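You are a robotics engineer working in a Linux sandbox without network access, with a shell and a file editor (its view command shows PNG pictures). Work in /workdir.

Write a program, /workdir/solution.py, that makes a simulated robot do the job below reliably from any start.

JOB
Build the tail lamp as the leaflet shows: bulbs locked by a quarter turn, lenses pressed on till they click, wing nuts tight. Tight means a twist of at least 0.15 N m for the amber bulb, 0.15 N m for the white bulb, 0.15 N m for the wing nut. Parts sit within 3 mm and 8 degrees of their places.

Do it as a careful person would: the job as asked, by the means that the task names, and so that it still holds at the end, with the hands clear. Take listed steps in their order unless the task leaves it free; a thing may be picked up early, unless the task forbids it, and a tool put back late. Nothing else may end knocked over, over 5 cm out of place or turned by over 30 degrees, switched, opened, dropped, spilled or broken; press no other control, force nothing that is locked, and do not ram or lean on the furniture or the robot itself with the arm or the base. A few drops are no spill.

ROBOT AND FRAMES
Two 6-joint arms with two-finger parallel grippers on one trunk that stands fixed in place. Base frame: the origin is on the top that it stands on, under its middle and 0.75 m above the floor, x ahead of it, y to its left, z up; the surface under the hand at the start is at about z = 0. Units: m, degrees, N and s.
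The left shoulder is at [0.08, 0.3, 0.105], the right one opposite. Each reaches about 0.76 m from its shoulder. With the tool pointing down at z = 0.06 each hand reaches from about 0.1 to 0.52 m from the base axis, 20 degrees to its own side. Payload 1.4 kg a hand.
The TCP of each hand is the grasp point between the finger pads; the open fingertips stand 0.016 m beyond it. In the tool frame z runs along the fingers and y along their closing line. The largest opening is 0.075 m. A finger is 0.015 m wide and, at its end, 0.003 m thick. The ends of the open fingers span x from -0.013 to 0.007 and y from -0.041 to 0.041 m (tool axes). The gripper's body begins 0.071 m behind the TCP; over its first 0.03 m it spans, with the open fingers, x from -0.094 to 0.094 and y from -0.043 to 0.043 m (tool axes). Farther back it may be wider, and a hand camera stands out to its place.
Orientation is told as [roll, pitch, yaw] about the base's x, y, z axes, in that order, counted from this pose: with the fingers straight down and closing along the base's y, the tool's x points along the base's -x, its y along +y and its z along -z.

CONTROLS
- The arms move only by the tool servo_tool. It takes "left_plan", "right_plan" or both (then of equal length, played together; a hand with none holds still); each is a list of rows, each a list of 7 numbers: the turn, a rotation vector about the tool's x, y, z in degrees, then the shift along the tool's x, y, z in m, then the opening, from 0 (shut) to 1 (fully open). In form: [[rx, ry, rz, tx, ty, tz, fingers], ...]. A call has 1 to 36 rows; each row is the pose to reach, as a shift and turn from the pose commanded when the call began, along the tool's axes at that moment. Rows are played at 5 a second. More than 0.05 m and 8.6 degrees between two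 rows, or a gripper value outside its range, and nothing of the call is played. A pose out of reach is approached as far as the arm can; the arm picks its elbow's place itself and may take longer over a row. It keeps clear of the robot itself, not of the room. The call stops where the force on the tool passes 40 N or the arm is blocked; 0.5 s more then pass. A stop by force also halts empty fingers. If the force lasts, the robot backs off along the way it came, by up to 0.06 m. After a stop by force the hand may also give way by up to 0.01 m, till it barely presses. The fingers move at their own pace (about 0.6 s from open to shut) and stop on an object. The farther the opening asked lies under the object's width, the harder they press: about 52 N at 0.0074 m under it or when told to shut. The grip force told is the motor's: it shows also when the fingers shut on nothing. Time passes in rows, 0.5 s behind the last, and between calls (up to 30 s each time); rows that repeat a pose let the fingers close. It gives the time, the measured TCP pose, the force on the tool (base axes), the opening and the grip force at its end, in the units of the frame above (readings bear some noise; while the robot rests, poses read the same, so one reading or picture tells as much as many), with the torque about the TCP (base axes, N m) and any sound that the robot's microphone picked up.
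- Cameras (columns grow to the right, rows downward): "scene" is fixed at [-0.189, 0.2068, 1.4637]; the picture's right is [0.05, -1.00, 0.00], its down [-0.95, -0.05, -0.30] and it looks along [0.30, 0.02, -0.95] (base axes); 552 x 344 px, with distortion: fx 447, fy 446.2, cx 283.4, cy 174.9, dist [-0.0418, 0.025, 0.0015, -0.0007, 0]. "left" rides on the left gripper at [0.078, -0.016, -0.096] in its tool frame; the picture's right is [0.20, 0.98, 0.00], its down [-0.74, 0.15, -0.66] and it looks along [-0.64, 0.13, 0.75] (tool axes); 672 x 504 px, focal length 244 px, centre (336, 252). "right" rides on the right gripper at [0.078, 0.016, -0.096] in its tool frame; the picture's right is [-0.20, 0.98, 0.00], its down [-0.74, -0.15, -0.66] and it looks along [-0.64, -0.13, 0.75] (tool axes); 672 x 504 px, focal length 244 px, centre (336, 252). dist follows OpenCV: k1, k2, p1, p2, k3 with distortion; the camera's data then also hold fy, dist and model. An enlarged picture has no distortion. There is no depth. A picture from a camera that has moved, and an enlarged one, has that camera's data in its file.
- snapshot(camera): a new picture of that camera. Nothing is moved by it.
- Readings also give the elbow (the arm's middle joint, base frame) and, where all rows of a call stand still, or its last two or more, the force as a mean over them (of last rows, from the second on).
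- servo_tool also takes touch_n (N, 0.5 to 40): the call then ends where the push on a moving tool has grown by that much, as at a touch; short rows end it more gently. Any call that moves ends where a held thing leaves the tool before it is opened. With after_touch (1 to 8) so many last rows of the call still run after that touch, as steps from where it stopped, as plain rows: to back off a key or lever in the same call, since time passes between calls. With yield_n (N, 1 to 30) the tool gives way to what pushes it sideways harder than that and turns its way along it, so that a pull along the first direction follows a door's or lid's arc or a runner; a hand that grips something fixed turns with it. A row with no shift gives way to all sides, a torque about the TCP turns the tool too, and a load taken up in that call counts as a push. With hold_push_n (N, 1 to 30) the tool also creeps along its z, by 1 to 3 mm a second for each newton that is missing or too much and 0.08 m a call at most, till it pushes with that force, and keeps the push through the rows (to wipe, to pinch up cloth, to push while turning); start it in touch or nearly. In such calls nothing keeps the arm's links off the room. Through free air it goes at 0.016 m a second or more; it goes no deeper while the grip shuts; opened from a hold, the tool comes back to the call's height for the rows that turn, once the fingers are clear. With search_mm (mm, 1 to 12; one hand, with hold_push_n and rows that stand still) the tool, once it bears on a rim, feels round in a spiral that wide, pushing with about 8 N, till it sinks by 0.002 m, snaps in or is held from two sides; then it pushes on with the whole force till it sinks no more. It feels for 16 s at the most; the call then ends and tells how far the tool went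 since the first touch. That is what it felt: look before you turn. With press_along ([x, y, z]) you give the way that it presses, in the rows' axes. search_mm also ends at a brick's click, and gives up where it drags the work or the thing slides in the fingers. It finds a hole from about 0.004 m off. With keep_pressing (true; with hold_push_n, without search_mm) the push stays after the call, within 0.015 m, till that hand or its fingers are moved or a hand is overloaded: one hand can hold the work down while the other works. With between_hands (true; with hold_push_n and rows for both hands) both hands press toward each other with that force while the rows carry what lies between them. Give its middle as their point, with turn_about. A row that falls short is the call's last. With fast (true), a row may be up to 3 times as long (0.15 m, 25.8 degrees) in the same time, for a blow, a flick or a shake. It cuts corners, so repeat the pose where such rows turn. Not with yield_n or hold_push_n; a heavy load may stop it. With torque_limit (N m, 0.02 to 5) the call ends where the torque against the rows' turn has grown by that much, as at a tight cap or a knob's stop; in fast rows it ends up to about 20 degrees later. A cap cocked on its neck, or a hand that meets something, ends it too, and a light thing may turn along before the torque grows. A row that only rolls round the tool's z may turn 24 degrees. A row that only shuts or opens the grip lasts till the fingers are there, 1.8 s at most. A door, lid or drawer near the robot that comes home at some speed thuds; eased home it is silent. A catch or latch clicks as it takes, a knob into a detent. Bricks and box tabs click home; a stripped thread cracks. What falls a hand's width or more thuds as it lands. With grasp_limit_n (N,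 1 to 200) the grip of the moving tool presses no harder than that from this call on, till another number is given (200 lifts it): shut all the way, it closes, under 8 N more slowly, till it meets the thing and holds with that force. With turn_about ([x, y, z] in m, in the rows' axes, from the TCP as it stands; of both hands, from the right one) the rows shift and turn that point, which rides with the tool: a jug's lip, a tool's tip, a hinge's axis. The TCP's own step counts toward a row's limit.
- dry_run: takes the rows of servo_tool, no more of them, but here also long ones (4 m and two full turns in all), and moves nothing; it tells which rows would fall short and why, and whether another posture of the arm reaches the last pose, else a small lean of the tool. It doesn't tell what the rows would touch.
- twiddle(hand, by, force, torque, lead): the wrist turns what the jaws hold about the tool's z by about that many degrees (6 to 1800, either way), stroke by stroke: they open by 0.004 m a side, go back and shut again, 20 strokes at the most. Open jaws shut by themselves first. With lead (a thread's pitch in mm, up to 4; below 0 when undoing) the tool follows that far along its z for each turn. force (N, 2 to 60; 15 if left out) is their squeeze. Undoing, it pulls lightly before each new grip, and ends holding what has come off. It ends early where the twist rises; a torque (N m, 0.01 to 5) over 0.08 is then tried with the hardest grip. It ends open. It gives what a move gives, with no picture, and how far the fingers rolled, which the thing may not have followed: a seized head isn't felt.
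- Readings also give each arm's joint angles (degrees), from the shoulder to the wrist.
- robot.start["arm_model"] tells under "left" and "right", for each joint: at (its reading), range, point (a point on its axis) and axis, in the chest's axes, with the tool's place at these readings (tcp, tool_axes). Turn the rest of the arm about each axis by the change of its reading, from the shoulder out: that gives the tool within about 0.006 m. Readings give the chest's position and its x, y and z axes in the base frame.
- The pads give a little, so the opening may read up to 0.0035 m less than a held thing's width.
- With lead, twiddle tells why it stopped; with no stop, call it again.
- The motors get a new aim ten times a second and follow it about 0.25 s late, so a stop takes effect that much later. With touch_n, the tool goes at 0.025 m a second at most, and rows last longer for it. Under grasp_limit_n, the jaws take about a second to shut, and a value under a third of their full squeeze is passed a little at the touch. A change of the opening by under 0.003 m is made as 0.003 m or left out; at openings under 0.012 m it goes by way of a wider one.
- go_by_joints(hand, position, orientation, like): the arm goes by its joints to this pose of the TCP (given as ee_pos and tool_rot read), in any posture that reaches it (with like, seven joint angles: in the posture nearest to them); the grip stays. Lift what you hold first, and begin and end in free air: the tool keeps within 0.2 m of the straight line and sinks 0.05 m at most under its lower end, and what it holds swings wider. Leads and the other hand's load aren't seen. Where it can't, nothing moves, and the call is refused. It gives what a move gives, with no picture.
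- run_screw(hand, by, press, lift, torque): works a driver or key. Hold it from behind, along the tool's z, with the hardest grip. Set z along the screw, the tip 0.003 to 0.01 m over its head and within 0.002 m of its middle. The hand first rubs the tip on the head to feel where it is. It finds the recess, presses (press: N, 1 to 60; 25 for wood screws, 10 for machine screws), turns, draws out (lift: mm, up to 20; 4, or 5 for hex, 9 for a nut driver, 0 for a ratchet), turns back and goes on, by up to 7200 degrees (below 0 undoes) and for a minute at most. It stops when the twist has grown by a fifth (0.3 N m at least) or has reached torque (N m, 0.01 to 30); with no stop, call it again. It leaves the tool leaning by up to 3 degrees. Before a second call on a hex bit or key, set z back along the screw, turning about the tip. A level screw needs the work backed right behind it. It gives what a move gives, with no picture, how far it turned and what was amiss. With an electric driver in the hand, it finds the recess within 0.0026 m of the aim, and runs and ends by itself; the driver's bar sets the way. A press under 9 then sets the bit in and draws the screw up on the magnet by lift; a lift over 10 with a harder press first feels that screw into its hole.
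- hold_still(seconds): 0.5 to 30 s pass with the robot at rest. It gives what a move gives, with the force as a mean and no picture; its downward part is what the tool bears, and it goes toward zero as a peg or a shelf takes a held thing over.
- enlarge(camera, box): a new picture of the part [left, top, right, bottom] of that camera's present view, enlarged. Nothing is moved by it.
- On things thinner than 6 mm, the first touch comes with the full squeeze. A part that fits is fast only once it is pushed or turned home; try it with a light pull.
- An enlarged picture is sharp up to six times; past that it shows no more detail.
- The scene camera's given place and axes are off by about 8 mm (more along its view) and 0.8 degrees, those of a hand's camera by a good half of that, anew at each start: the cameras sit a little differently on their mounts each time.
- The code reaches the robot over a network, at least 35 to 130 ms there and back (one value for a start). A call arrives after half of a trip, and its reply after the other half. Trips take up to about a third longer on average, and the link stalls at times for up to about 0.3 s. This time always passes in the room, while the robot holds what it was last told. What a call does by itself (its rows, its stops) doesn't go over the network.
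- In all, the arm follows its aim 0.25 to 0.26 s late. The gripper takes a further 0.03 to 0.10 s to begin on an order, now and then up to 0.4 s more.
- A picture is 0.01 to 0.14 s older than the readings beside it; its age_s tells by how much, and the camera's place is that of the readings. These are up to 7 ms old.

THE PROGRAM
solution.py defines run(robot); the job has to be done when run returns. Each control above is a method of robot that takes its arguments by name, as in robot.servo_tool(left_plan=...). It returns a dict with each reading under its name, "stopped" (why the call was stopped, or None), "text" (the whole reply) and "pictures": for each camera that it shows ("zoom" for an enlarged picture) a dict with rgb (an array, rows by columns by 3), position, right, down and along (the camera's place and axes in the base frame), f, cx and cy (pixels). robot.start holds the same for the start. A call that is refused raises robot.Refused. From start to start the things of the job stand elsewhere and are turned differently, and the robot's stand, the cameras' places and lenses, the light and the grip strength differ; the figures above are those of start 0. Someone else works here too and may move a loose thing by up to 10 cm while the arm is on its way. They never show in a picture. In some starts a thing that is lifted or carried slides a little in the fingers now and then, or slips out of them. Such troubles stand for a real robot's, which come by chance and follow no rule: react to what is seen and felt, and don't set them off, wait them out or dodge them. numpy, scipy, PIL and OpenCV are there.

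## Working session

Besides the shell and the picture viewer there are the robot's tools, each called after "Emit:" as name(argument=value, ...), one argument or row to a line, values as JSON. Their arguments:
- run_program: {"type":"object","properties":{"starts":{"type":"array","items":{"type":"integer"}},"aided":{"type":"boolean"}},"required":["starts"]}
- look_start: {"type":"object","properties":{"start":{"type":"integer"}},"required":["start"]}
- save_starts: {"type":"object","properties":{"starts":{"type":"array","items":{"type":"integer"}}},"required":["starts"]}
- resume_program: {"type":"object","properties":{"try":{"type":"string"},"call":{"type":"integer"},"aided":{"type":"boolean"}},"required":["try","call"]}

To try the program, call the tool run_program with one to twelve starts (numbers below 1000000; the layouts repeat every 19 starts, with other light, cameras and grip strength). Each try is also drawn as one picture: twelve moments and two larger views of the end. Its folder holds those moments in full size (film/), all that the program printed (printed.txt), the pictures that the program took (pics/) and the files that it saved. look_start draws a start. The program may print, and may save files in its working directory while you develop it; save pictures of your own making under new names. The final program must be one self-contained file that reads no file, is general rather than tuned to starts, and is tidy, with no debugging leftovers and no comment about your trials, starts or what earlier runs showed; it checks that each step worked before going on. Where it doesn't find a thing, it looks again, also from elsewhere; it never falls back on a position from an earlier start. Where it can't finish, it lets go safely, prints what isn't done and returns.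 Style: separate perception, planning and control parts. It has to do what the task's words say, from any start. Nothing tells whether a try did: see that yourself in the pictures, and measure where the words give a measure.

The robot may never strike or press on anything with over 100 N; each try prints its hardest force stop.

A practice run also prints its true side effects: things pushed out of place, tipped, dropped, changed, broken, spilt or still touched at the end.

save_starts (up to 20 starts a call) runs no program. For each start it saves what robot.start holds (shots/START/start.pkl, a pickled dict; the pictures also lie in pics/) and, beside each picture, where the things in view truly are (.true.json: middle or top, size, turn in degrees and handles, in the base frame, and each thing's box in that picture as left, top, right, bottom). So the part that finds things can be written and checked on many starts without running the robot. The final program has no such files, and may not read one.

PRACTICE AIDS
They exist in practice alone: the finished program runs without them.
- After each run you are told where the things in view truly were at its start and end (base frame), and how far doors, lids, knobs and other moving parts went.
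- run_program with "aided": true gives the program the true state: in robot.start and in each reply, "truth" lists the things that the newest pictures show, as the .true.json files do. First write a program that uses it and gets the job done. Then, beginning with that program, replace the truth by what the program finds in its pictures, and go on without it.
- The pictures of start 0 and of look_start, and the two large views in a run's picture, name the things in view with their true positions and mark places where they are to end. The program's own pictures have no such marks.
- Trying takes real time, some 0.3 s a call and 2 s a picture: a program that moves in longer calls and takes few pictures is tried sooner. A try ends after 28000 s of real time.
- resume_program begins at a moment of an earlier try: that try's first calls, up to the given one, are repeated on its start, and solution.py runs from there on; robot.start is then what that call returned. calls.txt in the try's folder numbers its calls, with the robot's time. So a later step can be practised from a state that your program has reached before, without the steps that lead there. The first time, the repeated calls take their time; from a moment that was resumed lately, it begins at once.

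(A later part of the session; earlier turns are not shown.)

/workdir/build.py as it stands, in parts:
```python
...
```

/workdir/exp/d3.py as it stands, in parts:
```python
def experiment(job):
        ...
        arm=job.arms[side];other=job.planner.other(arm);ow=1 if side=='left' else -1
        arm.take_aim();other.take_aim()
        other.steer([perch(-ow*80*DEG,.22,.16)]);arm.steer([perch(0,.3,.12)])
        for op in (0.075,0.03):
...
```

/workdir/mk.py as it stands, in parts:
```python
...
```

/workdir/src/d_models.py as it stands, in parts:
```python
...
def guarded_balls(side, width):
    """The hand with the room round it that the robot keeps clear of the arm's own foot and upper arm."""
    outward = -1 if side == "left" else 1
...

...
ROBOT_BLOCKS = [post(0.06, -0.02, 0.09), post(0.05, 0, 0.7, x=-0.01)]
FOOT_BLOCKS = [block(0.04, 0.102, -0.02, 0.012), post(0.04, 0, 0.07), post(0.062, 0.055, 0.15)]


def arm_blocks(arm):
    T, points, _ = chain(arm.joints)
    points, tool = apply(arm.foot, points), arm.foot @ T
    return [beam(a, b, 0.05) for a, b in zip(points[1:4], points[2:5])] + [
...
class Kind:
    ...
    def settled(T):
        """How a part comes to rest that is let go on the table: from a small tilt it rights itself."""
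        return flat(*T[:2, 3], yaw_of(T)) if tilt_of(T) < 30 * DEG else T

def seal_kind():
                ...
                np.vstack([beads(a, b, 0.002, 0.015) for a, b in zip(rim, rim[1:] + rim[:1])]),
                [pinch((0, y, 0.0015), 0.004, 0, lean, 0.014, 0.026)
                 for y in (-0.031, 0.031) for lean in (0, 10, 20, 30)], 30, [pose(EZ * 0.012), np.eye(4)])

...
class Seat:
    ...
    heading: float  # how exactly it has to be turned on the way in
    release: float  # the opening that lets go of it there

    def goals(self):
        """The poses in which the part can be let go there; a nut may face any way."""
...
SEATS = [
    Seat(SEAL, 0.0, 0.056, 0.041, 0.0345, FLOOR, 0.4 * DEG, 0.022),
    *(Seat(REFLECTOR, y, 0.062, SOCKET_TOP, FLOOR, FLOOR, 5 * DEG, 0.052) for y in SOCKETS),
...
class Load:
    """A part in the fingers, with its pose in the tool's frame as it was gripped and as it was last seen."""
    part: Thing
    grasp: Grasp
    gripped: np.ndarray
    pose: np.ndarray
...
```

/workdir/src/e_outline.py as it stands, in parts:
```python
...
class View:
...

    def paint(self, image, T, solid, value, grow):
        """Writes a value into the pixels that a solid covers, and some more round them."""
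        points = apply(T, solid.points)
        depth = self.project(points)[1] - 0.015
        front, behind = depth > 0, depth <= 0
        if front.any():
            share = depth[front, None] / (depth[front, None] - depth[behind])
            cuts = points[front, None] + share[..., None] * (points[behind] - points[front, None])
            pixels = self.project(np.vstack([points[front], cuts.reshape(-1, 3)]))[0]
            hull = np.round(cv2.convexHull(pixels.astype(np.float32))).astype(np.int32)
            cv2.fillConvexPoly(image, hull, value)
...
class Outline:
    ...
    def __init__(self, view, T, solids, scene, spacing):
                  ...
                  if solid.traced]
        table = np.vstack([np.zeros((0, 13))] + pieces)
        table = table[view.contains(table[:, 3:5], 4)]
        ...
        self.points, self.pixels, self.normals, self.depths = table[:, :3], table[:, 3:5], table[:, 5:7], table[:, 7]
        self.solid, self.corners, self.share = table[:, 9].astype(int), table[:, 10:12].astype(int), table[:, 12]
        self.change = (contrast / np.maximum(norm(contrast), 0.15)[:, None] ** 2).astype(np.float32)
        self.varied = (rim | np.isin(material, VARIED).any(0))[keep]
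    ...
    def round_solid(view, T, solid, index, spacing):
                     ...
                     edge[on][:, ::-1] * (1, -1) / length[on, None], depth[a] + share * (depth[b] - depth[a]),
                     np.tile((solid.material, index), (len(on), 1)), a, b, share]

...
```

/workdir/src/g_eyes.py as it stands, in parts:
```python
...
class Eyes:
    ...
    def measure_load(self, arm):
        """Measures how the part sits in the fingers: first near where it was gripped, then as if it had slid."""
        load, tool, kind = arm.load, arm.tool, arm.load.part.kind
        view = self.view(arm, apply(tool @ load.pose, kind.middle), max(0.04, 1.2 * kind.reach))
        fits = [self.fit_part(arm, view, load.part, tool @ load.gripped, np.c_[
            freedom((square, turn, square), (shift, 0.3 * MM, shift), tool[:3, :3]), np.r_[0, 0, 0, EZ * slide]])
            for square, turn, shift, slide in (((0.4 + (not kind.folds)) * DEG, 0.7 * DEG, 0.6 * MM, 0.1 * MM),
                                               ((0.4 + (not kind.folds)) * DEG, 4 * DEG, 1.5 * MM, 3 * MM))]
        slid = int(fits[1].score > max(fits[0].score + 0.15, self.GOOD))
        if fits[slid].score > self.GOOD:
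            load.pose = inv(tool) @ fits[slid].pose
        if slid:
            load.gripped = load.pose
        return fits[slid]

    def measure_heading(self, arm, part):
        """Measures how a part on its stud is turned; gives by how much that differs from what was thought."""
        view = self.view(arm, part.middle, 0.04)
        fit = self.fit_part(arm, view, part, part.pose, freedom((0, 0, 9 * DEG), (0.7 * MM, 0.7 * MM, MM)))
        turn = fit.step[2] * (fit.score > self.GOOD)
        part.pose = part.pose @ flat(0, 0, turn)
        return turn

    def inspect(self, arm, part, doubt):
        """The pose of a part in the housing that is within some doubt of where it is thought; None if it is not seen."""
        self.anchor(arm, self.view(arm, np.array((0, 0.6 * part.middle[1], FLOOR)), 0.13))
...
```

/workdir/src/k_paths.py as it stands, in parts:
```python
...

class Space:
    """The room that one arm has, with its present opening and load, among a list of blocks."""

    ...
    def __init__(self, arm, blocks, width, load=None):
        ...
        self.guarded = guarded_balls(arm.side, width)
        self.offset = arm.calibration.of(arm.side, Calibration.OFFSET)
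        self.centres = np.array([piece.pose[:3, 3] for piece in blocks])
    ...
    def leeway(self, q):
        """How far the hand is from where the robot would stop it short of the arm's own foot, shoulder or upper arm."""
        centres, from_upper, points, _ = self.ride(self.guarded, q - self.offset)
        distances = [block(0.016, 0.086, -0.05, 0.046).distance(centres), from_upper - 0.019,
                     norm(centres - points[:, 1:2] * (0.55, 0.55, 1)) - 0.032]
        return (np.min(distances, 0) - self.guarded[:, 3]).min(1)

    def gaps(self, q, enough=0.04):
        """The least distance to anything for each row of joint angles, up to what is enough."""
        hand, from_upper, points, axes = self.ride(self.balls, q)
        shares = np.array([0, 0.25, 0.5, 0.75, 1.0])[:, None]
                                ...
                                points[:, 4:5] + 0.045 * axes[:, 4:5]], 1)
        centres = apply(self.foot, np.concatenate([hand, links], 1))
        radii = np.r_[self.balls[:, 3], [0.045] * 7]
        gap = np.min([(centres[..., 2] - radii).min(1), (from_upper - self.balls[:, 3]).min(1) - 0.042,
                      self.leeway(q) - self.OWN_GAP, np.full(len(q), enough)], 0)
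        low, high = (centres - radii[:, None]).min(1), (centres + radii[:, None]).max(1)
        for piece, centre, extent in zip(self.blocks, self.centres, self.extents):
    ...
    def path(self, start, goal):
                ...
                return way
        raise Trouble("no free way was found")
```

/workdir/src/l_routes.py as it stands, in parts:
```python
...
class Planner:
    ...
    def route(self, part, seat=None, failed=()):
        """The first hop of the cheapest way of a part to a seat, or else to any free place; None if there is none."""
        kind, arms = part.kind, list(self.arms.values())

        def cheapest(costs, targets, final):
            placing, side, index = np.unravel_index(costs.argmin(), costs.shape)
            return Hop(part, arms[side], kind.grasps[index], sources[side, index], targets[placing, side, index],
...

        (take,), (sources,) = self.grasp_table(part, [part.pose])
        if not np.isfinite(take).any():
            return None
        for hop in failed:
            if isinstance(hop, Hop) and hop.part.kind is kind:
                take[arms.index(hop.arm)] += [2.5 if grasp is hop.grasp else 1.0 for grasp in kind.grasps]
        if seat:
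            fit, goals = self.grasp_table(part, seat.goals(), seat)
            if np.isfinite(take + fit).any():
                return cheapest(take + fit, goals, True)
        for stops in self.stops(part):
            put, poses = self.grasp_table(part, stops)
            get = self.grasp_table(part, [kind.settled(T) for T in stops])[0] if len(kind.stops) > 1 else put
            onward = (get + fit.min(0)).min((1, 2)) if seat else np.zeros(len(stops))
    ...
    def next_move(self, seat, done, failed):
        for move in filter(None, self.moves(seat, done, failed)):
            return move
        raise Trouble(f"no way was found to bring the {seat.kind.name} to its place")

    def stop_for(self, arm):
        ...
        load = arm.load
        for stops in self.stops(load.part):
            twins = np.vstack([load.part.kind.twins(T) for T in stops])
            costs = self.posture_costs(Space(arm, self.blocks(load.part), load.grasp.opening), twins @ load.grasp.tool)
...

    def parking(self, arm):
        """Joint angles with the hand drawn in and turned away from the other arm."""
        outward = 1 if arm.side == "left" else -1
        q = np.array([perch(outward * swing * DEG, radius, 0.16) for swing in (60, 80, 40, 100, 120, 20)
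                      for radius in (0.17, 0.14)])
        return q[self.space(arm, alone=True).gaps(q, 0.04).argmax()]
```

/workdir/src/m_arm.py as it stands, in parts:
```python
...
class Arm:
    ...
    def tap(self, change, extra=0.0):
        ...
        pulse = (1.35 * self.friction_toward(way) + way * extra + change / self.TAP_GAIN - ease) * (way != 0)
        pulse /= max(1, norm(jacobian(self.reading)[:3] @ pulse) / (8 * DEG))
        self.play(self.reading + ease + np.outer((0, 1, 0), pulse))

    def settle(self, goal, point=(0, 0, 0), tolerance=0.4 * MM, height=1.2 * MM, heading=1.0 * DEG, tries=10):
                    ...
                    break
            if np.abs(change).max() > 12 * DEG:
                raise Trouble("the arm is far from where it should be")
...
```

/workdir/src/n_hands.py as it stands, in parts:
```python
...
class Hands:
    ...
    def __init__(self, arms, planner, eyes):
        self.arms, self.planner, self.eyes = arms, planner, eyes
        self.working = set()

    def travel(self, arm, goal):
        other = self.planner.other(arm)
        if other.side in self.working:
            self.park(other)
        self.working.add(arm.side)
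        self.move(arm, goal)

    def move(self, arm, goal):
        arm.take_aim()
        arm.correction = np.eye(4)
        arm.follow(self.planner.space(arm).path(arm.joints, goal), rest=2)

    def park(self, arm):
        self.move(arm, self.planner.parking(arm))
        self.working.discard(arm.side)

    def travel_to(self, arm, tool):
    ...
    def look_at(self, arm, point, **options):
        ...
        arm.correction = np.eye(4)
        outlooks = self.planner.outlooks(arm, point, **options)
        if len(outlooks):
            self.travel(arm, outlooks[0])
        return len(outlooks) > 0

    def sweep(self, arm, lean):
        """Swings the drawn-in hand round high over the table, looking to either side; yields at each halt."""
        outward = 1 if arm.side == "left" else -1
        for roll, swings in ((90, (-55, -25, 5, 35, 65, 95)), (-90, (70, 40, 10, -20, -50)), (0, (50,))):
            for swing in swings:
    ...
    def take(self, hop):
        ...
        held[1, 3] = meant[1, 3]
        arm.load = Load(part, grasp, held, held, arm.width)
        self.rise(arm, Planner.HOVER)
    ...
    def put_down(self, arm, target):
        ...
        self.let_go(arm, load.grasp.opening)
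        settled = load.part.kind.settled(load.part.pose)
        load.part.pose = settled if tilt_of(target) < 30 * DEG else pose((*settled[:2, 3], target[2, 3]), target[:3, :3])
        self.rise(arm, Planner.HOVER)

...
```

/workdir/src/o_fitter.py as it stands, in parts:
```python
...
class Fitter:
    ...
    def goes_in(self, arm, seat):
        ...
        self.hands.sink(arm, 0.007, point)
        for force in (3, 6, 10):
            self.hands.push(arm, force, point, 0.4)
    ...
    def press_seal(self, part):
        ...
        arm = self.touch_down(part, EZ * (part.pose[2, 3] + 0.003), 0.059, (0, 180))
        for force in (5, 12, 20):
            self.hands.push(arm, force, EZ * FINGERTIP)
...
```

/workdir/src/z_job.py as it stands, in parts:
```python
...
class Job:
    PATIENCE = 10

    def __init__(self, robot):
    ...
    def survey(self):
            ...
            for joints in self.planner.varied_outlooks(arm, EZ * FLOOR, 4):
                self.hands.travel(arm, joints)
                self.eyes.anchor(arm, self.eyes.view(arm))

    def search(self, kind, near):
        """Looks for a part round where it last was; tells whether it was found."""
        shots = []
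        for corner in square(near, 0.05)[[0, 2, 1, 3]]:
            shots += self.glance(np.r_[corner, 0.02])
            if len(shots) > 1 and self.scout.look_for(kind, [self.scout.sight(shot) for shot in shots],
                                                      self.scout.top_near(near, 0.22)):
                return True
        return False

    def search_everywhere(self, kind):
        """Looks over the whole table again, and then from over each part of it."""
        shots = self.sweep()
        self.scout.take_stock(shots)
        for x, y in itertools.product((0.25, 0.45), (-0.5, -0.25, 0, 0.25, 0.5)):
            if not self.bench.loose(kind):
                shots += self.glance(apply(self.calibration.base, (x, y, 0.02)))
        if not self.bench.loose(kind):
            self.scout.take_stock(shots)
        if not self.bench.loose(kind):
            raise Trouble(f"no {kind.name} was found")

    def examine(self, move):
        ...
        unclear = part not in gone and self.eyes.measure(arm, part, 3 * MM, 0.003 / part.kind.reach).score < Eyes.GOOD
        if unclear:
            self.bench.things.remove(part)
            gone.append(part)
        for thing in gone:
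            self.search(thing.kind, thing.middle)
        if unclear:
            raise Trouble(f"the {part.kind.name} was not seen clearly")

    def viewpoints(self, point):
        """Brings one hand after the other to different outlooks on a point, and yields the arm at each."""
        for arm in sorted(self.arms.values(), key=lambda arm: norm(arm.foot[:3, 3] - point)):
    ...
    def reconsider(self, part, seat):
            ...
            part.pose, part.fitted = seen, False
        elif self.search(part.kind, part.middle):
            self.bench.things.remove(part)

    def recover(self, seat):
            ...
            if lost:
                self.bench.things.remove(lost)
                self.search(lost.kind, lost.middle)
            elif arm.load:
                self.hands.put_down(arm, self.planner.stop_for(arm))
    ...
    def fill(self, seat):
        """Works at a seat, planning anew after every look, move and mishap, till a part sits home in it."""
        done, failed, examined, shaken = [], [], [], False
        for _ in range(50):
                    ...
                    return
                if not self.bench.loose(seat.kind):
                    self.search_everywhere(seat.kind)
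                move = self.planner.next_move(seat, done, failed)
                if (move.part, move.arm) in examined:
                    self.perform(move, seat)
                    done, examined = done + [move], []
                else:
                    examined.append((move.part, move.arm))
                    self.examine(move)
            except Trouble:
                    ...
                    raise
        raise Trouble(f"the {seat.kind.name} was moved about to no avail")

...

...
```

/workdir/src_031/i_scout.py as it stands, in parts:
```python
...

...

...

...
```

```bash
cd /workdir && cp -r src src_036 && cat > ed1.py <<'EOF'
def sub(f,a,b,n=1):
    p='src/'+f+'.py';s=open(p).read();assert s.count(a)==n,(f,a,s.count(a));open(p,'w').write(s.replace(a,b))
EOF
cat > e1.py <<'EOF'
from ed1 import sub
# 1 aim drift, look_at, parking
sub('n_hands','''        self.working = set()

    def travel(self, arm, goal):
        other = self.planner.other(arm)
        if other.side in self.working:
            self.park(other)
        self.working.add(arm.side)
        self.move(arm, goal)

    def move(self, arm, goal):
        arm.take_aim()
        arm.correction = np.eye(4)
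        arm.follow(self.planner.space(arm).path(arm.joints, goal), rest=2)

    def park(self, arm):
        self.move(arm, self.planner.parking(arm))
        self.working.discard(arm.side)
''','''        self.working, self.engaged = set(), None

    def engage(self, arm):
        """Makes sure of an arm's aim, which a stop of the other arm may have changed."""
        arm.aim_known &= arm is self.engaged
        self.engaged = arm
        arm.take_aim()

    def move(self, arm, goal):
        self.engage(arm)
        arm.correction = np.eye(4)
        arm.follow(self.planner.space(arm).path(arm.joints, goal), rest=2)

    def park(self, arm, other_goal):
        self.move(arm, self.planner.parking(arm, other_goal))
        self.working.discard(arm.side)

    def travel(self, arm, goal):
        other = self.planner.other(arm)
        if other.side in self.working or self.planner.elbow_room(arm, goal, other.joints) < 2 * Space.TRAVEL_GAP:
            self.park(other, goal)
        self.working.add(arm.side)
        self.move(arm, goal)

    def reaches(self, arm, goal):
        """Travels to a goal if there is a free way; tells whether there was."""
        try:
            self.travel(arm, goal)
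        except Blocked:
            return False
        return True
''')
sub('n_hands','''        outlooks = self.planner.outlooks(arm, point, **options)
        if len(outlooks):
            self.travel(arm, outlooks[0])
        return len(outlooks) > 0
''','''        return any(self.reaches(arm, joints) for joints in self.planner.outlooks(arm, point, **options)[:15:5])
''')
sub('n_hands','''        outward = 1 if arm.side == "left" else -1
        for roll''','''        self.engage(arm)
        outward = 1 if arm.side == "left" else -1
        for roll''')
sub('n_hands','''        arm.take_aim()
        load, lost''','''        self.engage(arm)
        load, lost''')
sub('n_hands','arm.load = Load(part, grasp, held, held, arm.width)','arm.load = Load(part, grasp, hop.source, held, held, arm.width)')
sub('n_hands','''        settled = load.part.kind.settled(load.part.pose)
        load.part.pose = settled if tilt_of(target) < 30 * DEG else pose((*settled[:2, 3], target[2, 3]), target[:3, :3])
''','''        load.part.pose = load.part.kind.settled(pose((*load.part.pose[:2, 3], target[2, 3]), target[:3, :3]))
''')
sub('d_models','''return flat(*T[:2, 3], yaw_of(T)) if tilt_of(T) < 30 * DEG else T''','''return flat(*T[:2, 3], yaw_of(T)) if 10 * DEG < tilt_of(T) < 30 * DEG else T''')
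sub('d_models','''    """A part in the fingers, with its pose in the tool's frame as it was gripped and as it was last seen."""
    part: Thing
    grasp: Grasp
''','''    """A part in the fingers: where it was taken, and its pose in the tool's frame as gripped and as last seen."""
    part: Thing
    grasp: Grasp
    origin: np.ndarray
''')
sub('d_models','''def arm_blocks(arm):
    T, points, _ = chain(arm.joints)
''','''def arm_blocks(arm, joints=None):
    T, points, _ = chain(arm.joints if joints is None else joints)
''')
sub('d_models','''FOOT_BLOCKS = [block(0.04, 0.102, -0.02, 0.012), post(0.04, 0, 0.07), post(0.062, 0.055, 0.15)]
''','''FOOT_BLOCKS = [block(0.04, 0.102, -0.02, 0.012), post(0.04, 0, 0.07), post(0.062, 0.055, 0.15)]
# What the robot by itself keeps the guarded balls of a hand off.
TRUNK_FENCE, FOOT_FENCE, SHOULDER_FENCE = post(0.035, -0.05, 0.04), block(0.016, 0.086, -0.05, 0.046), post(0.04, 0.075, 0.135)
''')
sub('d_models','''keeps clear of the arm's own foot and upper arm."""''','''keeps clear of its own body."""''')
# 2 seal
sub('d_models','''                [pinch((0, y, 0.0015), 0.004, 0, lean, 0.014, 0.026)
                 for y in (-0.031, 0.031) for lean in (0, 10, 20, 30)], 30,''','''                [pinch((0, y, 0.0015), depth, 0, lean, 0.014, 0.026, cost=cost) for depth, cost in ((0.004, 0), (0.0005, 8))
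                 for y in (-0.031, 0.031) for lean in (0, 10, 20, 30)], 30,''')
sub('d_models','''    release: float  # the opening that lets go of it there
''','''    release: float  # the opening that lets go of it there
    pushes: tuple = (3, 6, 10)  # the forces that are tried to get it in
''')
sub('d_models','0.4 * DEG, 0.022),','0.4 * DEG, 0.022, (3, 6, 10, 16, 22, 28)),')
sub('o_fitter','for force in (3, 6, 10):','for force in seat.pushes:')
sub('o_fitter','for force in (5, 12, 20):','for force in (5, 12, 20, 28):')
sub('l_routes','''        for stops in self.stops(load.part):
            twins''','''        for stops in itertools.chain(self.stops(load.part), [[load.origin]]):
            twins''')
# 4 leeway
sub('k_paths','''class Space:
''','''class Blocked(Trouble):
    """There is no free way, and nothing has moved."""


class Space:
''')
sub('k_paths','raise Trouble("no free way was found")','raise Blocked("no free way was found")')
sub('k_paths','''        self.offset = arm''','''        trunk, across = pose(-arm.calibration.feet[arm.side]), pose(arm.calibration.feet[arm.side] * (0, -2, 0))
        self.fences = [FOOT_FENCE, TRUNK_FENCE.placed(trunk), FOOT_FENCE.placed(across), SHOULDER_FENCE.placed(across)]
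        self.offset = arm''')
sub('k_paths','''short of the arm's own foot, shoulder or upper arm."""''','''short of its own body."""''')
sub('k_paths','''        distances = [block(0.016, 0.086, -0.05, 0.046).distance(centres), from_upper - 0.019,
''','''        distances = [*(fence.distance(centres) for fence in self.fences), from_upper - 0.019,
''')
sub('k_paths','''    def gaps(self, q, enough=0.04):
        """The least distance to anything for each row of joint angles, up to what is enough."""
        hand,''','''    def body(self, q):
        """The centres and radii of balls that fill the hand and forearm, and how far the hand is from the upper arm."""
        hand,''')
sub('k_paths','''        centres = apply(self.foot, np.concatenate([hand, links], 1))
        radii = np.r_[self.balls[:, 3], [0.045] * 7]
        gap = np.min([(centres[..., 2] - radii).min(1), (from_upper - self.balls[:, 3]).min(1) - 0.042,
                      self.leeway(q) - self.OWN_GAP, np.full(len(q), enough)], 0)
''','''        return (apply(self.foot, np.concatenate([hand, links], 1)), np.r_[self.balls[:, 3], [0.045] * 7],
                (from_upper - self.balls[:, 3]).min(1) - 0.042)

    def gaps(self, q, enough=0.04):
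        """The least distance to anything for each row of joint angles, up to what is enough."""
        centres, radii, from_upper = self.body(q)
        gap = np.min([(centres[..., 2] - radii).min(1), from_upper, self.leeway(q) - self.OWN_GAP,
                      np.full(len(q), enough)], 0)
''')
sub('l_routes','''    def parking(self, arm):
        """Joint angles with the hand drawn in and turned away from the other arm."""
        outward = 1 if arm.side == "left" else -1
        q = np.array([perch(outward * swing * DEG, radius, 0.16) for swing in (60, 80, 40, 100, 120, 20)
                      for radius in (0.17, 0.14)])
        return q[self.space(arm, alone=True).gaps(q, 0.04).argmax()]
''','''    def elbow_room(self, arm, joints, other_joints):
        """How far an arm stays from the other one when they have these joint angles."""
        centres, radii, _ = self.space(arm).body(joints[None])
        return min((piece.distance(centres) - radii).min() for piece in arm_blocks(self.other(arm), other_joints))

    def parking(self, arm, other_goal):
        """Joint angles with the hand drawn in and turned away, that leave the other arm room at its goal."""
        outward = 1 if arm.side == "left" else -1
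        q = np.array([perch(outward * swing * DEG, radius, 0.16) for swing in (60, 80, 40, 100, 120, 20)
                      for radius in (0.17, 0.14, 0.24, 0.3)])
        left_over = [self.elbow_room(self.other(arm), other_goal, joints) for joints in q]
        return q[np.minimum(self.space(arm, alone=True).gaps(q, 0.04), left_over).argmax()]
''')
# 8 failed penalties
sub('l_routes','''        (take,), (sources,) = self.grasp_table(part, [part.pose])
        if not np.isfinite(take).any():
            return None
        for hop in failed:
            if isinstance(hop, Hop) and hop.part.kind is kind:
                take[arms.index(hop.arm)] += [2.5 if grasp is hop.grasp else 1.0 for grasp in kind.grasps]
        if seat:
            fit, goals = self.grasp_table(part, seat.goals(), seat)
''','''        def table(placings, at_seat=None):
            costs, poses = self.grasp_table(part, placings, at_seat)
            for hop in (move for move in failed if isinstance(move, Hop) and move.part.kind is kind):
                near = norm(np.array(placings)[:, None, :3, 3] - [hop.source[:3, 3], hop.target[:3, 3]]).min(1) < 0.04
                costs[near, arms.index(hop.arm)] += [2.5 if grasp is hop.grasp else 1.0 for grasp in kind.grasps]
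            return costs, poses

        (take,), (sources,) = table([part.pose])
        if not np.isfinite(take).any():
            return None
        if seat:
            fit, goals = table(seat.goals(), seat)
''')
sub('l_routes','''            put, poses = self.grasp_table(part, stops)
            get = self.grasp_table(part, [kind.settled(T) for T in stops])[0] if''','''            put, poses = table(stops)
            get = table([kind.settled(T) for T in stops])[0] if''')
sub('l_routes','''        """The first hop of the cheapest way of a part to a seat, or else to any free place; None if there is none."""
''','''        """The first hop of the cheapest way of a part to a seat, or else to any free place; None if there is none.

        An arm and a grasp cost more at the places where they have failed.
        """
''')
sub('l_routes','''        for move in filter(None, self.moves(seat, done, failed)):
            return move
        raise Trouble(f"no way was found to bring the {seat.kind.name} to its place")
''','''        return next(filter(None, self.moves(seat, done, failed)), None)
''')
# 9 settle, tap
sub('m_arm','''        pulse /= max(1, norm(jacobian(self.reading)[:3] @ pulse) / (8 * DEG))
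''','''        step = jacobian(self.reading) @ pulse
        pulse /= max(1, norm(step[:3]) / (7 * DEG), norm(step[3:]) / 0.04)
''')
sub('m_arm','np.abs(change).max() > 12 * DEG','np.abs(change).max() > 25 * DEG')
# 6 outline
sub('e_outline','''    def paint(self, image, T, solid, value, grow):
        """Writes a value into the pixels that a solid covers, and some more round them."""
        points = apply(T, solid.points)
        depth = self.project(points)[1] - 0.015
        front, behind = depth > 0, depth <= 0
        if front.any():
            share = depth[front, None] / (depth[front, None] - depth[behind])
            cuts = points[front, None] + share[..., None] * (points[behind] - points[front, None])
            pixels = self.project(np.vstack([points[front], cuts.reshape(-1, 3)]))[0]
''','''    def in_front(self, points):
        """Points that span what lies in front of the camera of the hull of the given ones."""
        depth = self.project(points)[1] - 0.015
        front, behind = depth > 0, depth <= 0
        share = depth[front, None] / (depth[front, None] - depth[behind])
        cuts = points[front, None] + share[..., None] * (points[behind] - points[front, None])
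        return np.vstack([points[front], cuts.reshape(-1, 3)])

    def paint(self, image, T, solid, value, grow):
        """Writes a value into the pixels that a solid covers, and some more round them."""
        pixels = self.project(self.in_front(apply(T, solid.points)))[0]
        if len(pixels):
''')
sub('e_outline','np.vstack([np.zeros((0, 13))] + pieces)','np.vstack([np.zeros((0, 10))] + pieces)')
sub('e_outline','''        self.solid, self.corners, self.share = table[:, 9].astype(int), table[:, 10:12].astype(int), table[:, 12]
''','')
sub('e_outline','''        points = apply(T, solid.points)
        pixels, depth = view.project(points)
        if depth.min() < 0.01 or (pixels.max(0) < 0).any() or (pixels.min(0) > view.size).any():
            return np.zeros((0, 13))
''','''        """Rows of point, pixel, normal, depth, material and index along the outline of one solid."""
        points = apply(T, solid.points) if isinstance(solid, Rim) else view.in_front(apply(T, solid.points))
        pixels, depth = view.project(points)
        if not len(points) or depth.min() < 0.01 or (pixels.max(0) < 0).any() or (pixels.min(0) > view.size).any():
            return np.zeros((0, 10))
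''')
sub('e_outline','''(len(on), 1)), a, b, share]''','''(len(on), 1))]''')
# 7 measure_load
sub('g_eyes','''        """Measures how the part sits in the fingers: first near where it was gripped, then as if it had slid."""
        load, tool, kind = arm.load, arm.tool, arm.load.part.kind
        view = self.view(arm, apply(tool @ load.pose, kind.middle), max(0.04, 1.2 * kind.reach))
        fits = [self.fit_part(arm, view, load.part, tool @ load.gripped, np.c_[
            freedom((square, turn, square), (shift, 0.3 * MM, shift), tool[:3, :3]), np.r_[0, 0, 0, EZ * slide]])
            for square, turn, shift, slide in (((0.4 + (not kind.folds)) * DEG, 0.7 * DEG, 0.6 * MM, 0.1 * MM),
                                               ((0.4 + (not kind.folds)) * DEG, 4 * DEG, 1.5 * MM, 3 * MM))]
        slid = int(fits[1].score > max(fits[0].score + 0.15, self.GOOD))
        if fits[slid].score > self.GOOD:
            load.pose = inv(tool) @ fits[slid].pose
        if slid:
            load.gripped = load.pose
        return fits[slid]
''','''        """Measures how the part sits in the fingers: first near where it was gripped, then as if it had slid.

        A nut that is held by its hub may have spun, which makes no difference to how it is set on.
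        """
        load, tool, kind = arm.load, arm.tool, arm.load.part.kind
        middle, gripped = apply(tool @ load.pose, kind.middle), tool @ load.gripped
        view, askew = self.view(arm, middle, max(0.04, 1.2 * kind.reach)), (0.4 + (not kind.folds)) * DEG
        spins = kind is NUT and load.grasp.fitting

        def fit_within(turn, shift, slide):
            steps = np.c_[freedom((askew, turn, askew), (shift, 0.3 * MM, shift), tool[:3, :3]),
                          np.r_[0, 0, 0, EZ * slide], np.r_[gripped[:3, 2] * 10 * DEG * spins, 0, 0, 0]]
            fit = self.fit_part(arm, view, load.part, gripped, steps)
            fit.pose = fit.pose @ flat(0, 0, -yaw_of(inv(gripped) @ fit.pose) * spins)
            return fit

        near, far = fit_within(0.7 * DEG, 0.6 * MM, 0.1 * MM), fit_within(4 * DEG, 1.5 * MM, 3 * MM)
        across_view = norm(np.cross(far.step[3:], unit(middle - view.pose[:3, 3])))
        plain = near.score < self.GOOD or across_view > MM or tilt_of(inv(gripped) @ far.pose) > 2 * DEG
        if plain and far.score > max(near.score + 0.15, self.GOOD):
            load.pose = load.gripped = inv(tool) @ far.pose
        elif near.score > self.GOOD:
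            load.pose = inv(tool) @ near.pose
''')
# 3, 5 scout
sub('i_scout','''            tried.append((self.confirm(sights, thing), thing))
''','''            tried.append((self.confirm(sights, thing) * self.on_table(thing), thing))
''')
sub('i_scout','''    def find_housing(self''','''    def on_table(self, thing):
        return cv2.pointPolygonTest(np.float32(self.bench.top), thing.middle[:2].tolist(), False) >= 0

    def find_housing(self''')
sub('i_scout','''    def review(self, shot, point):
        """Measures the things round a point anew; takes those off the bench that are gone, and gives them."""
''','''    def find_again(self, part, shots):
        """Replaces a part by one that the shots show near its place; tells whether they do."""
        self.bench.things.remove(part)
        found = self.look_for(part.kind, [self.sight(shot) for shot in shots], self.top_near(part.middle, 0.22))
        if not found:
            self.bench.things.append(part)
        return bool(found)

    def review(self, shot, point):
        """Measures the things round a point anew, and gives the parts that seem to be gone."""
''')
sub('i_scout','''self.bench.scene(thing)) > 6:''','''self.bench.scene(thing)) > 10:''')
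sub('i_scout','''        self.bench.things = [thing for thing in self.bench.things if thing not in gone]
''','')
sub('i_scout','''        """Finds all that is not yet known, and keeps the rest of what is not bare table as clutter."""
        sights = [self.sight(shot) for shot in shots]
        if self.bench.top is None:
            self.bench.top = Chart(sights, self.bench.scene(), self.surroundings(), self.COARSE).table_top()
''','''        """Finds anew all that stands round the housing, and keeps the rest of what is not bare table as clutter."""
        sights, known = [self.sight(shot) for shot in shots], self.bench.things
        self.bench.things = [thing for thing in known if thing is self.bench.housing or thing.fitted]
        self.bench.top = Chart(sights, self.bench.scene(), self.surroundings(), self.COARSE).table_top()
''')
# job
sub('z_job','''    def search(self, kind, near):
        """Looks for a part round where it last was; tells whether it was found."""
        shots = []
        for corner in square(near, 0.05)[[0, 2, 1, 3]]:
            shots += self.glance(np.r_[corner, 0.02])
            if len(shots) > 1 and self.scout.look_for(kind, [self.scout.sight(shot) for shot in shots],
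                                                      self.scout.top_near(near, 0.22)):
                return True
        return False

    def search_everywhere(self, kind):
        """Looks over the whole table again, and then from over each part of it."""
        shots = self.sweep()
        self.scout.take_stock(shots)
        for x, y in itertools.product((0.25, 0.45), (-0.5, -0.25, 0, 0.25, 0.5)):
            if not self.bench.loose(kind):
                shots += self.glance(apply(self.calibration.base, (x, y, 0.02)))
        if not self.bench.loose(kind):
            self.scout.take_stock(shots)
        if not self.bench.loose(kind):
            raise Trouble(f"no {kind.name} was found")
''','''    def search(self, part):
        """Looks for a part round where it last was; tells whether it was found."""
        shots = []
        for corner in square(part.middle, 0.05)[[0, 2, 1, 3]]:
            shots += self.glance(np.r_[corner, 0.02])
            if len(shots) > 1 and self.scout.find_again(part, shots):
                return True
        return False

    def search_or_forget(self, part):
        if not self.search(part):
            self.bench.things.remove(part)

    def search_everywhere(self, kind):
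        """Looks over the whole table again and, if no part of a kind shows, from over each stretch of it."""
        shots = self.sweep()
        self.scout.take_stock(shots)
        if not self.bench.loose(kind):
            for x, y in itertools.product((0.25, 0.45), (-0.5, -0.25, 0, 0.25, 0.5)):
                shots += self.glance(apply(self.calibration.base, (x, y, 0.02)))
            self.scout.take_stock(shots)
''')
sub('z_job','''        if unclear:
            self.bench.things.remove(part)
            gone.append(part)
        for thing in gone:
            self.search(thing.kind, thing.middle)
        if unclear:
''','''        for thing in gone:
            if thing is not part:
                self.search(thing)
        if unclear or part in gone:
            self.search_or_forget(part)
        if unclear:
''')
sub('z_job','''                self.hands.travel(arm, joints)
                yield arm
''','''                if self.hands.reaches(arm, joints):
                    yield arm
''')
sub('z_job','''                self.hands.travel(arm, joints)
                self.eyes.anchor(arm, self.eyes.view(arm))
''','''                if self.hands.reaches(arm, joints):
                    self.eyes.anchor(arm, self.eyes.view(arm))
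''')
sub('z_job','''        elif self.search(part.kind, part.middle):
            self.bench.things.remove(part)
''','''        else:
            self.search(part)
''')
sub('z_job','''                self.bench.things.remove(lost)
                self.search(lost.kind, lost.middle)
''','''                self.search_or_forget(lost)
''')
sub('z_job','''                if not self.bench.loose(seat.kind):
                    self.search_everywhere(seat.kind)
                move = self.planner.next_move(seat, done, failed)
                if (move.part''','''                move = self.planner.next_move(seat, done, failed)
                if move is None and searches == self.SEARCHES:
                    break
                if move is None:
                    searches += 1
                    self.search_everywhere(seat.kind)
                elif (move.part''')
sub('z_job','done, failed, examined, shaken = [], [], [], False','done, failed, examined, shaken, searches = [], [], [], False, 0')
sub('z_job','    PATIENCE = 10\n','    PATIENCE, SEARCHES = 10, 2\n')
sub('z_job','''f"the {seat.kind.name} was moved about to no avail"''','''f"no way was found to bring a {seat.kind.name} to its place"''')
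sub('z_job','self.hands.park(arm)','self.hands.park(arm, self.planner.other(arm).joints)')
sub('z_job','''    except Trouble as trouble:
        print(f"Stopped''','''    except Exception as trouble:
        print(f"Stopped''')
EOF
python3 e1.py && python3 build.py && grep -n "measure_load\|\.solid\b\|\.corners\|\.share" src/*.py; cat t29.py; cat t35.py
```

```text
src/g_eyes.py:89:    def measure_load(self, arm):
src/i_scout.py:39:        return Sight(shot.view, self.table[shot.arm.side], [(np.eye(4), [piece.solid() for piece in blocks])])
src/n_hands.py:140:        self.eyes.measure_load(arm)
src/o_fitter.py:21:            self.eyes.measure_load(arm)
from of import *
ims=[]
for s in map(int,sys.argv[1:]) if sys.argv[1:] else ALL:
    d,cal,bench,scout,shots=offline(s);t=time.time();ok=scout.find_housing(shots);t1=time.time();H=truth_housing(d['truth'])
    log=[];c0=scout.confirm
    def cf(S,th): r=c0(S,th);log.append((th,r));return r
    scout.confirm=cf;scout.take_stock(shots);tr=things_from_truth(d['truth'],H);save_layout(s,cal,bench)
    err=[min([norm((t.middle-th.middle)[:2]) for t in tr if t.kind is th.kind] or [0])*1e3 for th in bench.things if th.kind.grasps]
    print(s,ok,len(cal.sightings),(difference(cal.base,inv(H))*K6)[2:5],'t',round(t1-t),round(time.time()-t1),'missing',[k.name for k in scout.missing()],'err',np.round(err).astype(int))
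    print('    weak',[(th.kind.name,round(float(r),2)) for th,r in log if th in bench.things and r<.75],'false',[(th.kind.name,round(float(r),2)) for th,r in log if th not in bench.things and r>.4],flush=True)
    ims.append(plot(cal,bench))
import os;grid(ims,3,os.environ.get("O","/workdir/tmp/a.png"))
from of import *
import os
def simulate(cal,bench,arms):
    pl=Planner(bench,cal,arms);out=[];bad=[]
    for seat in SEATS:
        o='';done=[]
        for k in range(8):
            try: m=pl.next_move(seat,done,[])
            except Trouble as e:
                part=bench.loose(seat.kind)[0];bad.append((str(e),np.round(part.middle*1e3).tolist(),round(yaw_of(part.pose)/DEG)));o+='XXX';break
            done.append(m);part=m.part;o+=('' if part.kind is seat.kind else '['+part.kind.name+']')+m.arm.side[0]
            lw=Space(m.arm,pl.blocks(),m.grasp.opening if isinstance(m,Hop) else 0).leeway(m.arm.joints_for(np.array([m.start,shifted(m.start,EZ*.035)]+([m.target@m.grasp.tool] if isinstance(m,Hop) else [])))).min()*1e3
            if isinstance(m,Shove): o+=f'SHOVE({lw:.0f}) ';part.pose=shifted(part.pose,m.way*.8);continue
            o+=f"{[x is m.grasp for x in part.kind.grasps].index(True)}"+(f'({lw:.0f})' if lw<25 else '')+('_' if part.kind is NUT and tilt_of(m.target)>1 else '')+' '
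            if m.final: break
            part.pose=part.kind.settled(m.target)
        else: bad.append(('loop',seat.kind.name));part=bench.loose(seat.kind)[0]
        part.pose=flat(0,seat.y,0,seat.home);part.fitted=True
        if part.kind.turning_grasps and not os.environ.get('NS'):
            try: a,w=pl.stroke(part,(180 if part.kind is NUT else 120)*DEG);o+=f'<{a.side[0]}{len(w)*7.5-7.5:.0f}>'
            except Trouble as e: o+='<XXX>';bad.append((str(e),))
        out.append(o.strip())
    return out,bad
if __name__=='__main__':
  for s in map(int,sys.argv[1:]) if sys.argv[1:] else ALL:
    t=time.time();out,bad=simulate(*load_layout(s))
    print(s%19,round(time.time()-t),'|'.join(out));[print('      ',b) for b in bad];sys.stdout.flush()
```

```bash
cd /workdir && cat > e2.py <<'EOF'
from ed1 import sub
sub('z_job','''            if lost:
                self.search_or_forget(lost)
''','''            if lost and lost.kind is seat.kind and norm(lost.middle[:2] - (0, seat.y)) < 0.02:
                lost.pose, lost.fitted = flat(0, seat.y, yaw_of(lost.pose), seat.rest), True
            elif lost:
                lost.pose = shifted(lost.pose, -EZ * lost.pose[2, 3])
                self.search_or_forget(lost)
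''')
EOF
python3 e2.py && python3 build.py && python3 - <<'EOF'
s=open('t35.py').read()
s=s.replace("""            try: m=pl.next_move(seat,done,[])
            except Trouble as e:
""","""            m=pl.next_move(seat,done,[]);e='no way '+seat.kind.name
            if m is None:
""");open('t35.py','w').write(s)
EOF
(NS=1 timeout 560 python3 t35.py > tmp/t35.txt 2>&1 &) ; timeout 560 python3 t29.py 2>&1 | cut -c1-220; cat tmp/t35.txt
```

```text
0 True 11 [ 0.17 -1.31  2.54] t 4 16 missing [] err [1 2 0 2 1 0 0 0 1 0 0 0 0]
    weak [] false []
20 True 13 [ 0.43  2.56 -1.55] t 4 16 missing [] err [1 2 1 2 1 1 2 0 1 1 1 0 1]
    weak [('seal rest', 0.73)] false []
2 True 14 [-0.55 12.05  0.42] t 6 15 missing [] err [1 2 1 1 1 0 1 1 1 1 2 1 1]
    weak [] false []
22 True 12 [-0.12 -3.4  -1.  ] t 4 17 missing [] err [4 2 3 6 2 0 1 1 1 1 1 1 2]
    weak [('reflector', 0.74)] false [('reflector', 0.74), ('reflector', 0.7), ('reflector', 0.7)]
23 True 12 [0.14 1.16 4.65] t 6 18 missing [] err [1 2 3 7 6 1 1 1 1 1 1 1 5]
    weak [('white lens', 0.75), ('reflector', 0.71)] false [('reflector', 0.43)]
24 True 11 [ -1.69 -11.09  21.36] t 4 14 missing [] err [19 14 22 23 18 17 17 19 17 16 16 20 19]
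    weak [] false []
6 True 11 [ 0.9  -4.16 15.1 ] t 4 16 missing [] err [17 16 15 20 16 17 13 18 14 14 16 14 12]
    weak [] false []
26 True 11 [-0.71 13.7   1.38] t 4 16 missing [] err [2 2 3 2 2 1 1 1 1 2 1 2 0]
    weak [] false []
27 True 13 [-0.9   5.02 -0.38] t 6 15 missing [] err [2 2 3 2 1 2 3 1 3 2 3 2 2]
    weak [] false []
9 True 12 [-0.85  6.9   1.8 ] t 4 16 missing [] err [1 2 1 2 1 1 1 1 1 2 2 1 0]
    weak [] false []
29 True 13 [ 0.66 -6.47 -2.29] t 4 15 missing [] err [1 1 0 1 1 0 2 1 2 1 1 1 1]
    weak [] false []
30 True 12 [-0.32  5.16  0.63] t 4 15 missing [] err [2 1 3 3 0 1 1 1 1 1 1 1 1]
    weak [] false []
12 True 11 [ 0.73 10.71 -0.66] t 4 18 missing [] err [3 2 1 1 1 0 1 0 1 1 1 1 1]
    weak [('reflector', 0.74), ('reflector', 0.73)] false [('reflector', 0.73), ('reflector', 0.46), ('reflector', 0.46)]
13 True 11 [-0.35  6.29 -2.96] t 4 17 missing [] err [1 2 1 2 1 1 1 2 3 3 2 1 0]
    weak [('seal rest', 0.73), ('reflector', 0.72)] false [('reflector', 0.41)]
33 True 13 [-0.29  6.9   0.74] t 4 15 missing [] err [1 3 2 3 1 2 3 1 1 0 2 1 1]
    weak [] false []
34 True 12 [ 3.14 -6.47 -0.76] t 6 18 missing [] err [2 1 3 2 3 1 1 2 1 0 1 0 1]
    weak [] false [('leaflet', 0.44), ('leaflet', 0.49), ('leaflet', 0.67)]
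35 True 11 [ 0.02 -1.83  0.16] t 4 14 missing [] err [1 2 1 1 0 1 1 1 1 2 1 1 1]
    weak [('reflector', 0.74)] false [('reflector', 0.45), ('reflector', 0.41)]
36 True 13 [ 0.76 -3.21 -5.72] t 4 16 missing [] err [2 4 2 3 1 2 1 3 4 4 4 1 2]
    weak [('seal rest', 0.69), ('wing nut', 0.72)] false [('wing nut', 0.47), ('wing nut', 0.48)]
0 12 l0|l0|l0|l0|l8|l8|l8|l1|l1|l0|l1|l11(24) l0|l10 l0
1 18 l5|l1|l1|r0(25)|l1|l9|l8|rSHOVE(27) rSHOVE(44) r2(23) l1|r1|r1|r1|l9 l0|rSHOVE(21) r13(13)_ r9 r0
2 21 [guard]r1 l5|l0|l1|l1|l8|l11|l38 l7|[guard]r0 rSHOVE(27) r1(15)|r1|r1|r1|r10(18) l0|r10(20) r0
3 14 l4|l0|l0|l1|r11|l9|l8|l1|r0 l1|l1|r1 l1|l9 l0|l9 l1
4 14 l4|l0|l0|l0(24)|l9|l1|l8|l1|r1|r1|r3 l1|r9 l0|l16_ r9 r0
5 16 l1|l0|l0|l1|l9|l9|l8|l1(23)|r0 l1|r1|r1 l1|l9(21) l0|l15_ l9 l1
6 22 l0|r0|r1|l1(18)|l15 r7|l10(12)|l32(12) r11(21)|r1|r7 l1|r1|r1|r9(5) r0|r15_ r11 r0
7 15 l5|l0|l0|l2(17)|l10(17)|l9|l8|l2(15)|r1|l1|r1 l1|r9 l0|l9 l1
8 23 l5|l0|r1|l1|lSHOVE(19) l9(18)|l12|l31 l7|r1(21)|r1|r1|r1|l9(24) l0|r15_ r9 r0
9 25 l0|l0|l0|l1|l81 l11|l13 r9|l38 l7|lSHOVE(19) l0(14)|l1|l0|l1|r11 l0|lSHOVE(31) l12_ r8 l0
10 22 r1|r1|r0(22)|l1 r0|l13 r7|r9|l13 r7|r4(20) r1|r1|r1|r1|l9 l0|r12_ l10 r0
11 16 l4|l0|l0|l1|l66(19) l7|l11|l11|r0 l1|r1|r1|r3 l1|l9 l0|r9 r0
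12 20 l4|l0|l0|l1(16)|l0|l8|l38 l9|r1 l1|r1|r1|r3 l1|r14_ r10(15) l0|l15_ l9 r0
13 17 r1|r0|r0|l1 r0|l8|l9|r8|r1|r1|r0|r1|r14_ l9 l0|r14(11)_ l9 r0
14 20 l5|l0|r0|l1|r16 r9|l1|l8|r4 l1|r1|r1|r1|r14_ l9 l0|l15_ l9 r0
15 28 l5|l1|l1(22)|l1|l13 r7|l13 r7|lSHOVE(106) l6|[white lens]r0 rSHOVE(20) rSHOVE(37) r4(15) l1|r1|r1|r3 l1|r9(18) l0|r15_ r9(20) r0
16 22 r1|r0|r0|r1|l34 r7|l8|l13 r7|r1|r1|r0(14)|r1|r16_ l9 l0|r15_ r9 r0
17 15 l5|l1|r1(22)|l1|l9|l8|l13 r7|r1|r1|r1|r1|r4|r9 r0
```

```bash
cd /workdir && python3 mk.py && cat sm.py lg.sh
```

```text
"""python3 sm.py RUN [starts]: one-line-per-seat summary of troubles"""
import sys,glob,re
for d in sorted(glob.glob(f'runs/{sys.argv[1]}_start*'),key=lambda d:int(d.split('start')[1])):
    s=int(d.split('start')[1])
    if sys.argv[2:] and str(s) not in sys.argv[2:]: continue
    try: L=open(d+'/out.txt').read().split('\n')
    except OSError: print(s,'no log');continue
    out=[];last=None;seat='survey';pecks=0;shown=None
    def add(t):
        global shown
        out.append((f'[{seat}] ' if shown!=seat else '')+t);shown=seat
    for l in L:
        w=l.split()
        if len(w)<3 or not w[0].isdigit(): continue
        n=w[0];t=' '.join(w[2:])
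        if 'CHECKPOINT' in l: seat=w[3][4:]+'@'+n
        elif '!!' in l:
            m=' '.join(w[4:])
            if (n,m)!=last: add(f'{n}:{w[3]}:{m[:60]}')
            last=(n,m)
        elif '<<' in l and 'torque grew' not in l and 'heard: snap' not in l and 'snap' not in l: add(f'{n}<<{t[3:110]}')
        elif 'goes_in' in l and '-> False' in l: add(f'{n}peck')
        elif t.startswith('>> search'): add(f'{n}{t[3:22]}')
        elif t.startswith('>> perform SHOVE'): add(f'{n}shove')
        elif t.startswith('press_lens'): add(f'{n}{t[:10]}{t[-7:]}')
        elif t.startswith('inspect') and t.endswith('None'): add(f'{n}unseen')
        elif w[2]=='STOPPED': add(t[:90])
        elif w[2]=='END': out.append(f'END {n} {w[1]}s rss{w[4]} real{w[6]}')
    print(f'{s}(L{s%19})',' '.join(out)[:1500])
#!/bin/bash
# lg.sh RUN START from to [grep -v pattern]
awk -v a=$3 -v b=$4 '$1>=a && $1<=b' runs/$1_start$2/out.txt | grep -v -E "${5:-ZZZZ}" | sed -E 's/ +/ /g; s/\[ /[/g; s/ \]/]/g; s/^ //' | cut -c1-${W:-190}
```

Emit:
run_program(
  starts=[51,66],
)

```text
start 51: the program ran to its end; ended at 1971 s after 1205 calls; force stops 0; side effects: none; picture: runs/039_start51/film.png
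truly, at the start (base frame, m): lens seal middle [0.455, -0.005, 0.014], turned -90.0 degrees; reflector middle [0.227, 0.035, 0.007], turned -147.0 degrees; reflector middle [0.505, 0.234, 0.007], turned 65.0 degrees; reflector middle [0.19, -0.06, 0.007], turned -78.0 degrees; wire guard middle [0.412, -0.271, 0.032], turned -101.0 degrees; amber bulb middle [0.338, 0.297, 0.011], turned 37.0 degrees; white bulb middle [0.336, 0.214, 0.011], turned 165.0 degrees; white bulb middle [0.438, 0.142, 0.011], turned -56.0 degrees; amber lens middle [0.275, -0.445, 0.026], turned -48.0 degrees; red lens middle [0.454, -0.471, 0.026], turned -54.0 degrees; white lens middle [0.217, -0.338, 0.026], turned 89.0 degrees; wing nut middle [0.101, -0.152, 0.007], turned -105.0 degrees; tail lamp leaflet middle [0.61, -0.131, 0.133], turned -92.0 degrees; slider block middle [0.42, -0.645, 0.009], turned -90.0 degrees
truly, at the end (base frame, m): wire guard middle [0.329, -0.12, 0.064], turned -90.0 degrees; amber lens middle [0.33, -0.058, 0.061], turned 0.0 degrees; red lens middle [0.33, -0.12, 0.061], turned 90.0 degrees; white lens middle [0.33, -0.182, 0.061], turned -90.0 degrees; wing nut middle [0.33, -0.246, 0.044], turned -89.0 degrees; slider block middle [0.36, -0.645, 0.009], turned -90.0 degrees; rubber boot middle [0.28, -0.75, 0.025], turned -90.0 degrees; pressure plate middle [0.265, 0.745, 0.01], turned -90.0 degrees; slider block middle [0.42, -0.645, 0.009], turned -90.0 degrees; boot band middle [0.4, -0.745, 0.005], turned -90.0 degrees
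BUILT

start 66: the program ran to its end; ended at 2033 s after 1244 calls; force stops 0; side effects: none; picture: runs/039_start66/film.png
truly, at the start (base frame, m): lens seal middle [0.455, 0.395, 0.014], turned -90.0 degrees; reflector middle [0.399, 0.69, 0.007], turned 41.0 degrees; reflector middle [0.376, 0.495, 0.007], turned -3.0 degrees; reflector middle [0.217, 0.545, 0.007], turned 52.0 degrees; wire guard middle [0.423, 0.004, 0.032], turned 86.0 degrees; amber bulb middle [0.137, 0.389, 0.011], turned -91.0 degrees; white bulb middle [0.28, 0.656, 0.011], turned 135.0 degrees; white bulb middle [0.417, 0.558, 0.011], turned 177.0 degrees; amber lens middle [0.066, 0.157, 0.026], turned -98.0 degrees; red lens middle [0.306, -0.107, 0.026], turned -66.0 degrees; white lens middle [0.216, 0.152, 0.026], turned -3.0 degrees; wing nut middle [0.163, 0.248, 0.007], turned 84.0 degrees; slider block middle [0.42, -0.245, 0.009], turned -90.0 degrees; boot band middle [0.4, -0.345, 0.005], turned -90.0 degrees; slider block middle [0.36, -0.245, 0.009], turned -90.0 degrees; rubber boot middle [0.28, -0.35, 0.025], turned -90.0 degrees
truly, at the end (base frame, m): wire guard middle [0.329, 0.28, 0.064], turned 90.0 degrees; amber lens middle [0.33, 0.342, 0.061], turned 90.0 degrees; red lens middle [0.33, 0.28, 0.061], turned -90.0 degrees; white lens middle [0.33, 0.218, 0.061], turned 0.0 degrees; wing nut middle [0.33, 0.154, 0.044], turned -89.0 degrees; rubber boot middle [0.28, -0.35, 0.025], turned -90.0 degrees; striped drive cup middle [0.37, -0.695, 0.04], turned -90.0 degrees; boot band middle [0.4, -0.345, 0.005], turned -90.0 degrees; stub bearing middle [0.275, -0.79, 0.006], turned -90.0 degrees; slider block middle [0.42,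 -0.245, 0.009], turned -90.0 degrees; drive shaft leaflet middle [0.619, -0.52, 0.133], turned -90.0 degrees
BUILT
```

```bash
cd /workdir && python3 sm.py 039
```

```text
51(L13) [10@575] 587<<servo_tool stopped in row 7 (right hand): the held thing left the tool; the commanded pose is now the measu 587:perform:stopped in row 7 (right hand): the held thing left the tool; 593search guard[ 82 -1 [11@633] 663:come_down:the wing nut is not where it was [12@902] 907shove 917search wing nut[-18 1174:fasten:the wing nut does not sit home in its place END 1205 1970.9s rss344 real1763
66(L9) [7@522] 526search white lens[- 530shove [11@688] 693search wing nut[ -9 722search wing nut[-12 726:examine:the wing nut was not seen clearly [12@938] 943shove 999search wing nut[-12 1003:examine:the wing nut was not seen clearly END 1244 2033.1s rss380 real1823
```

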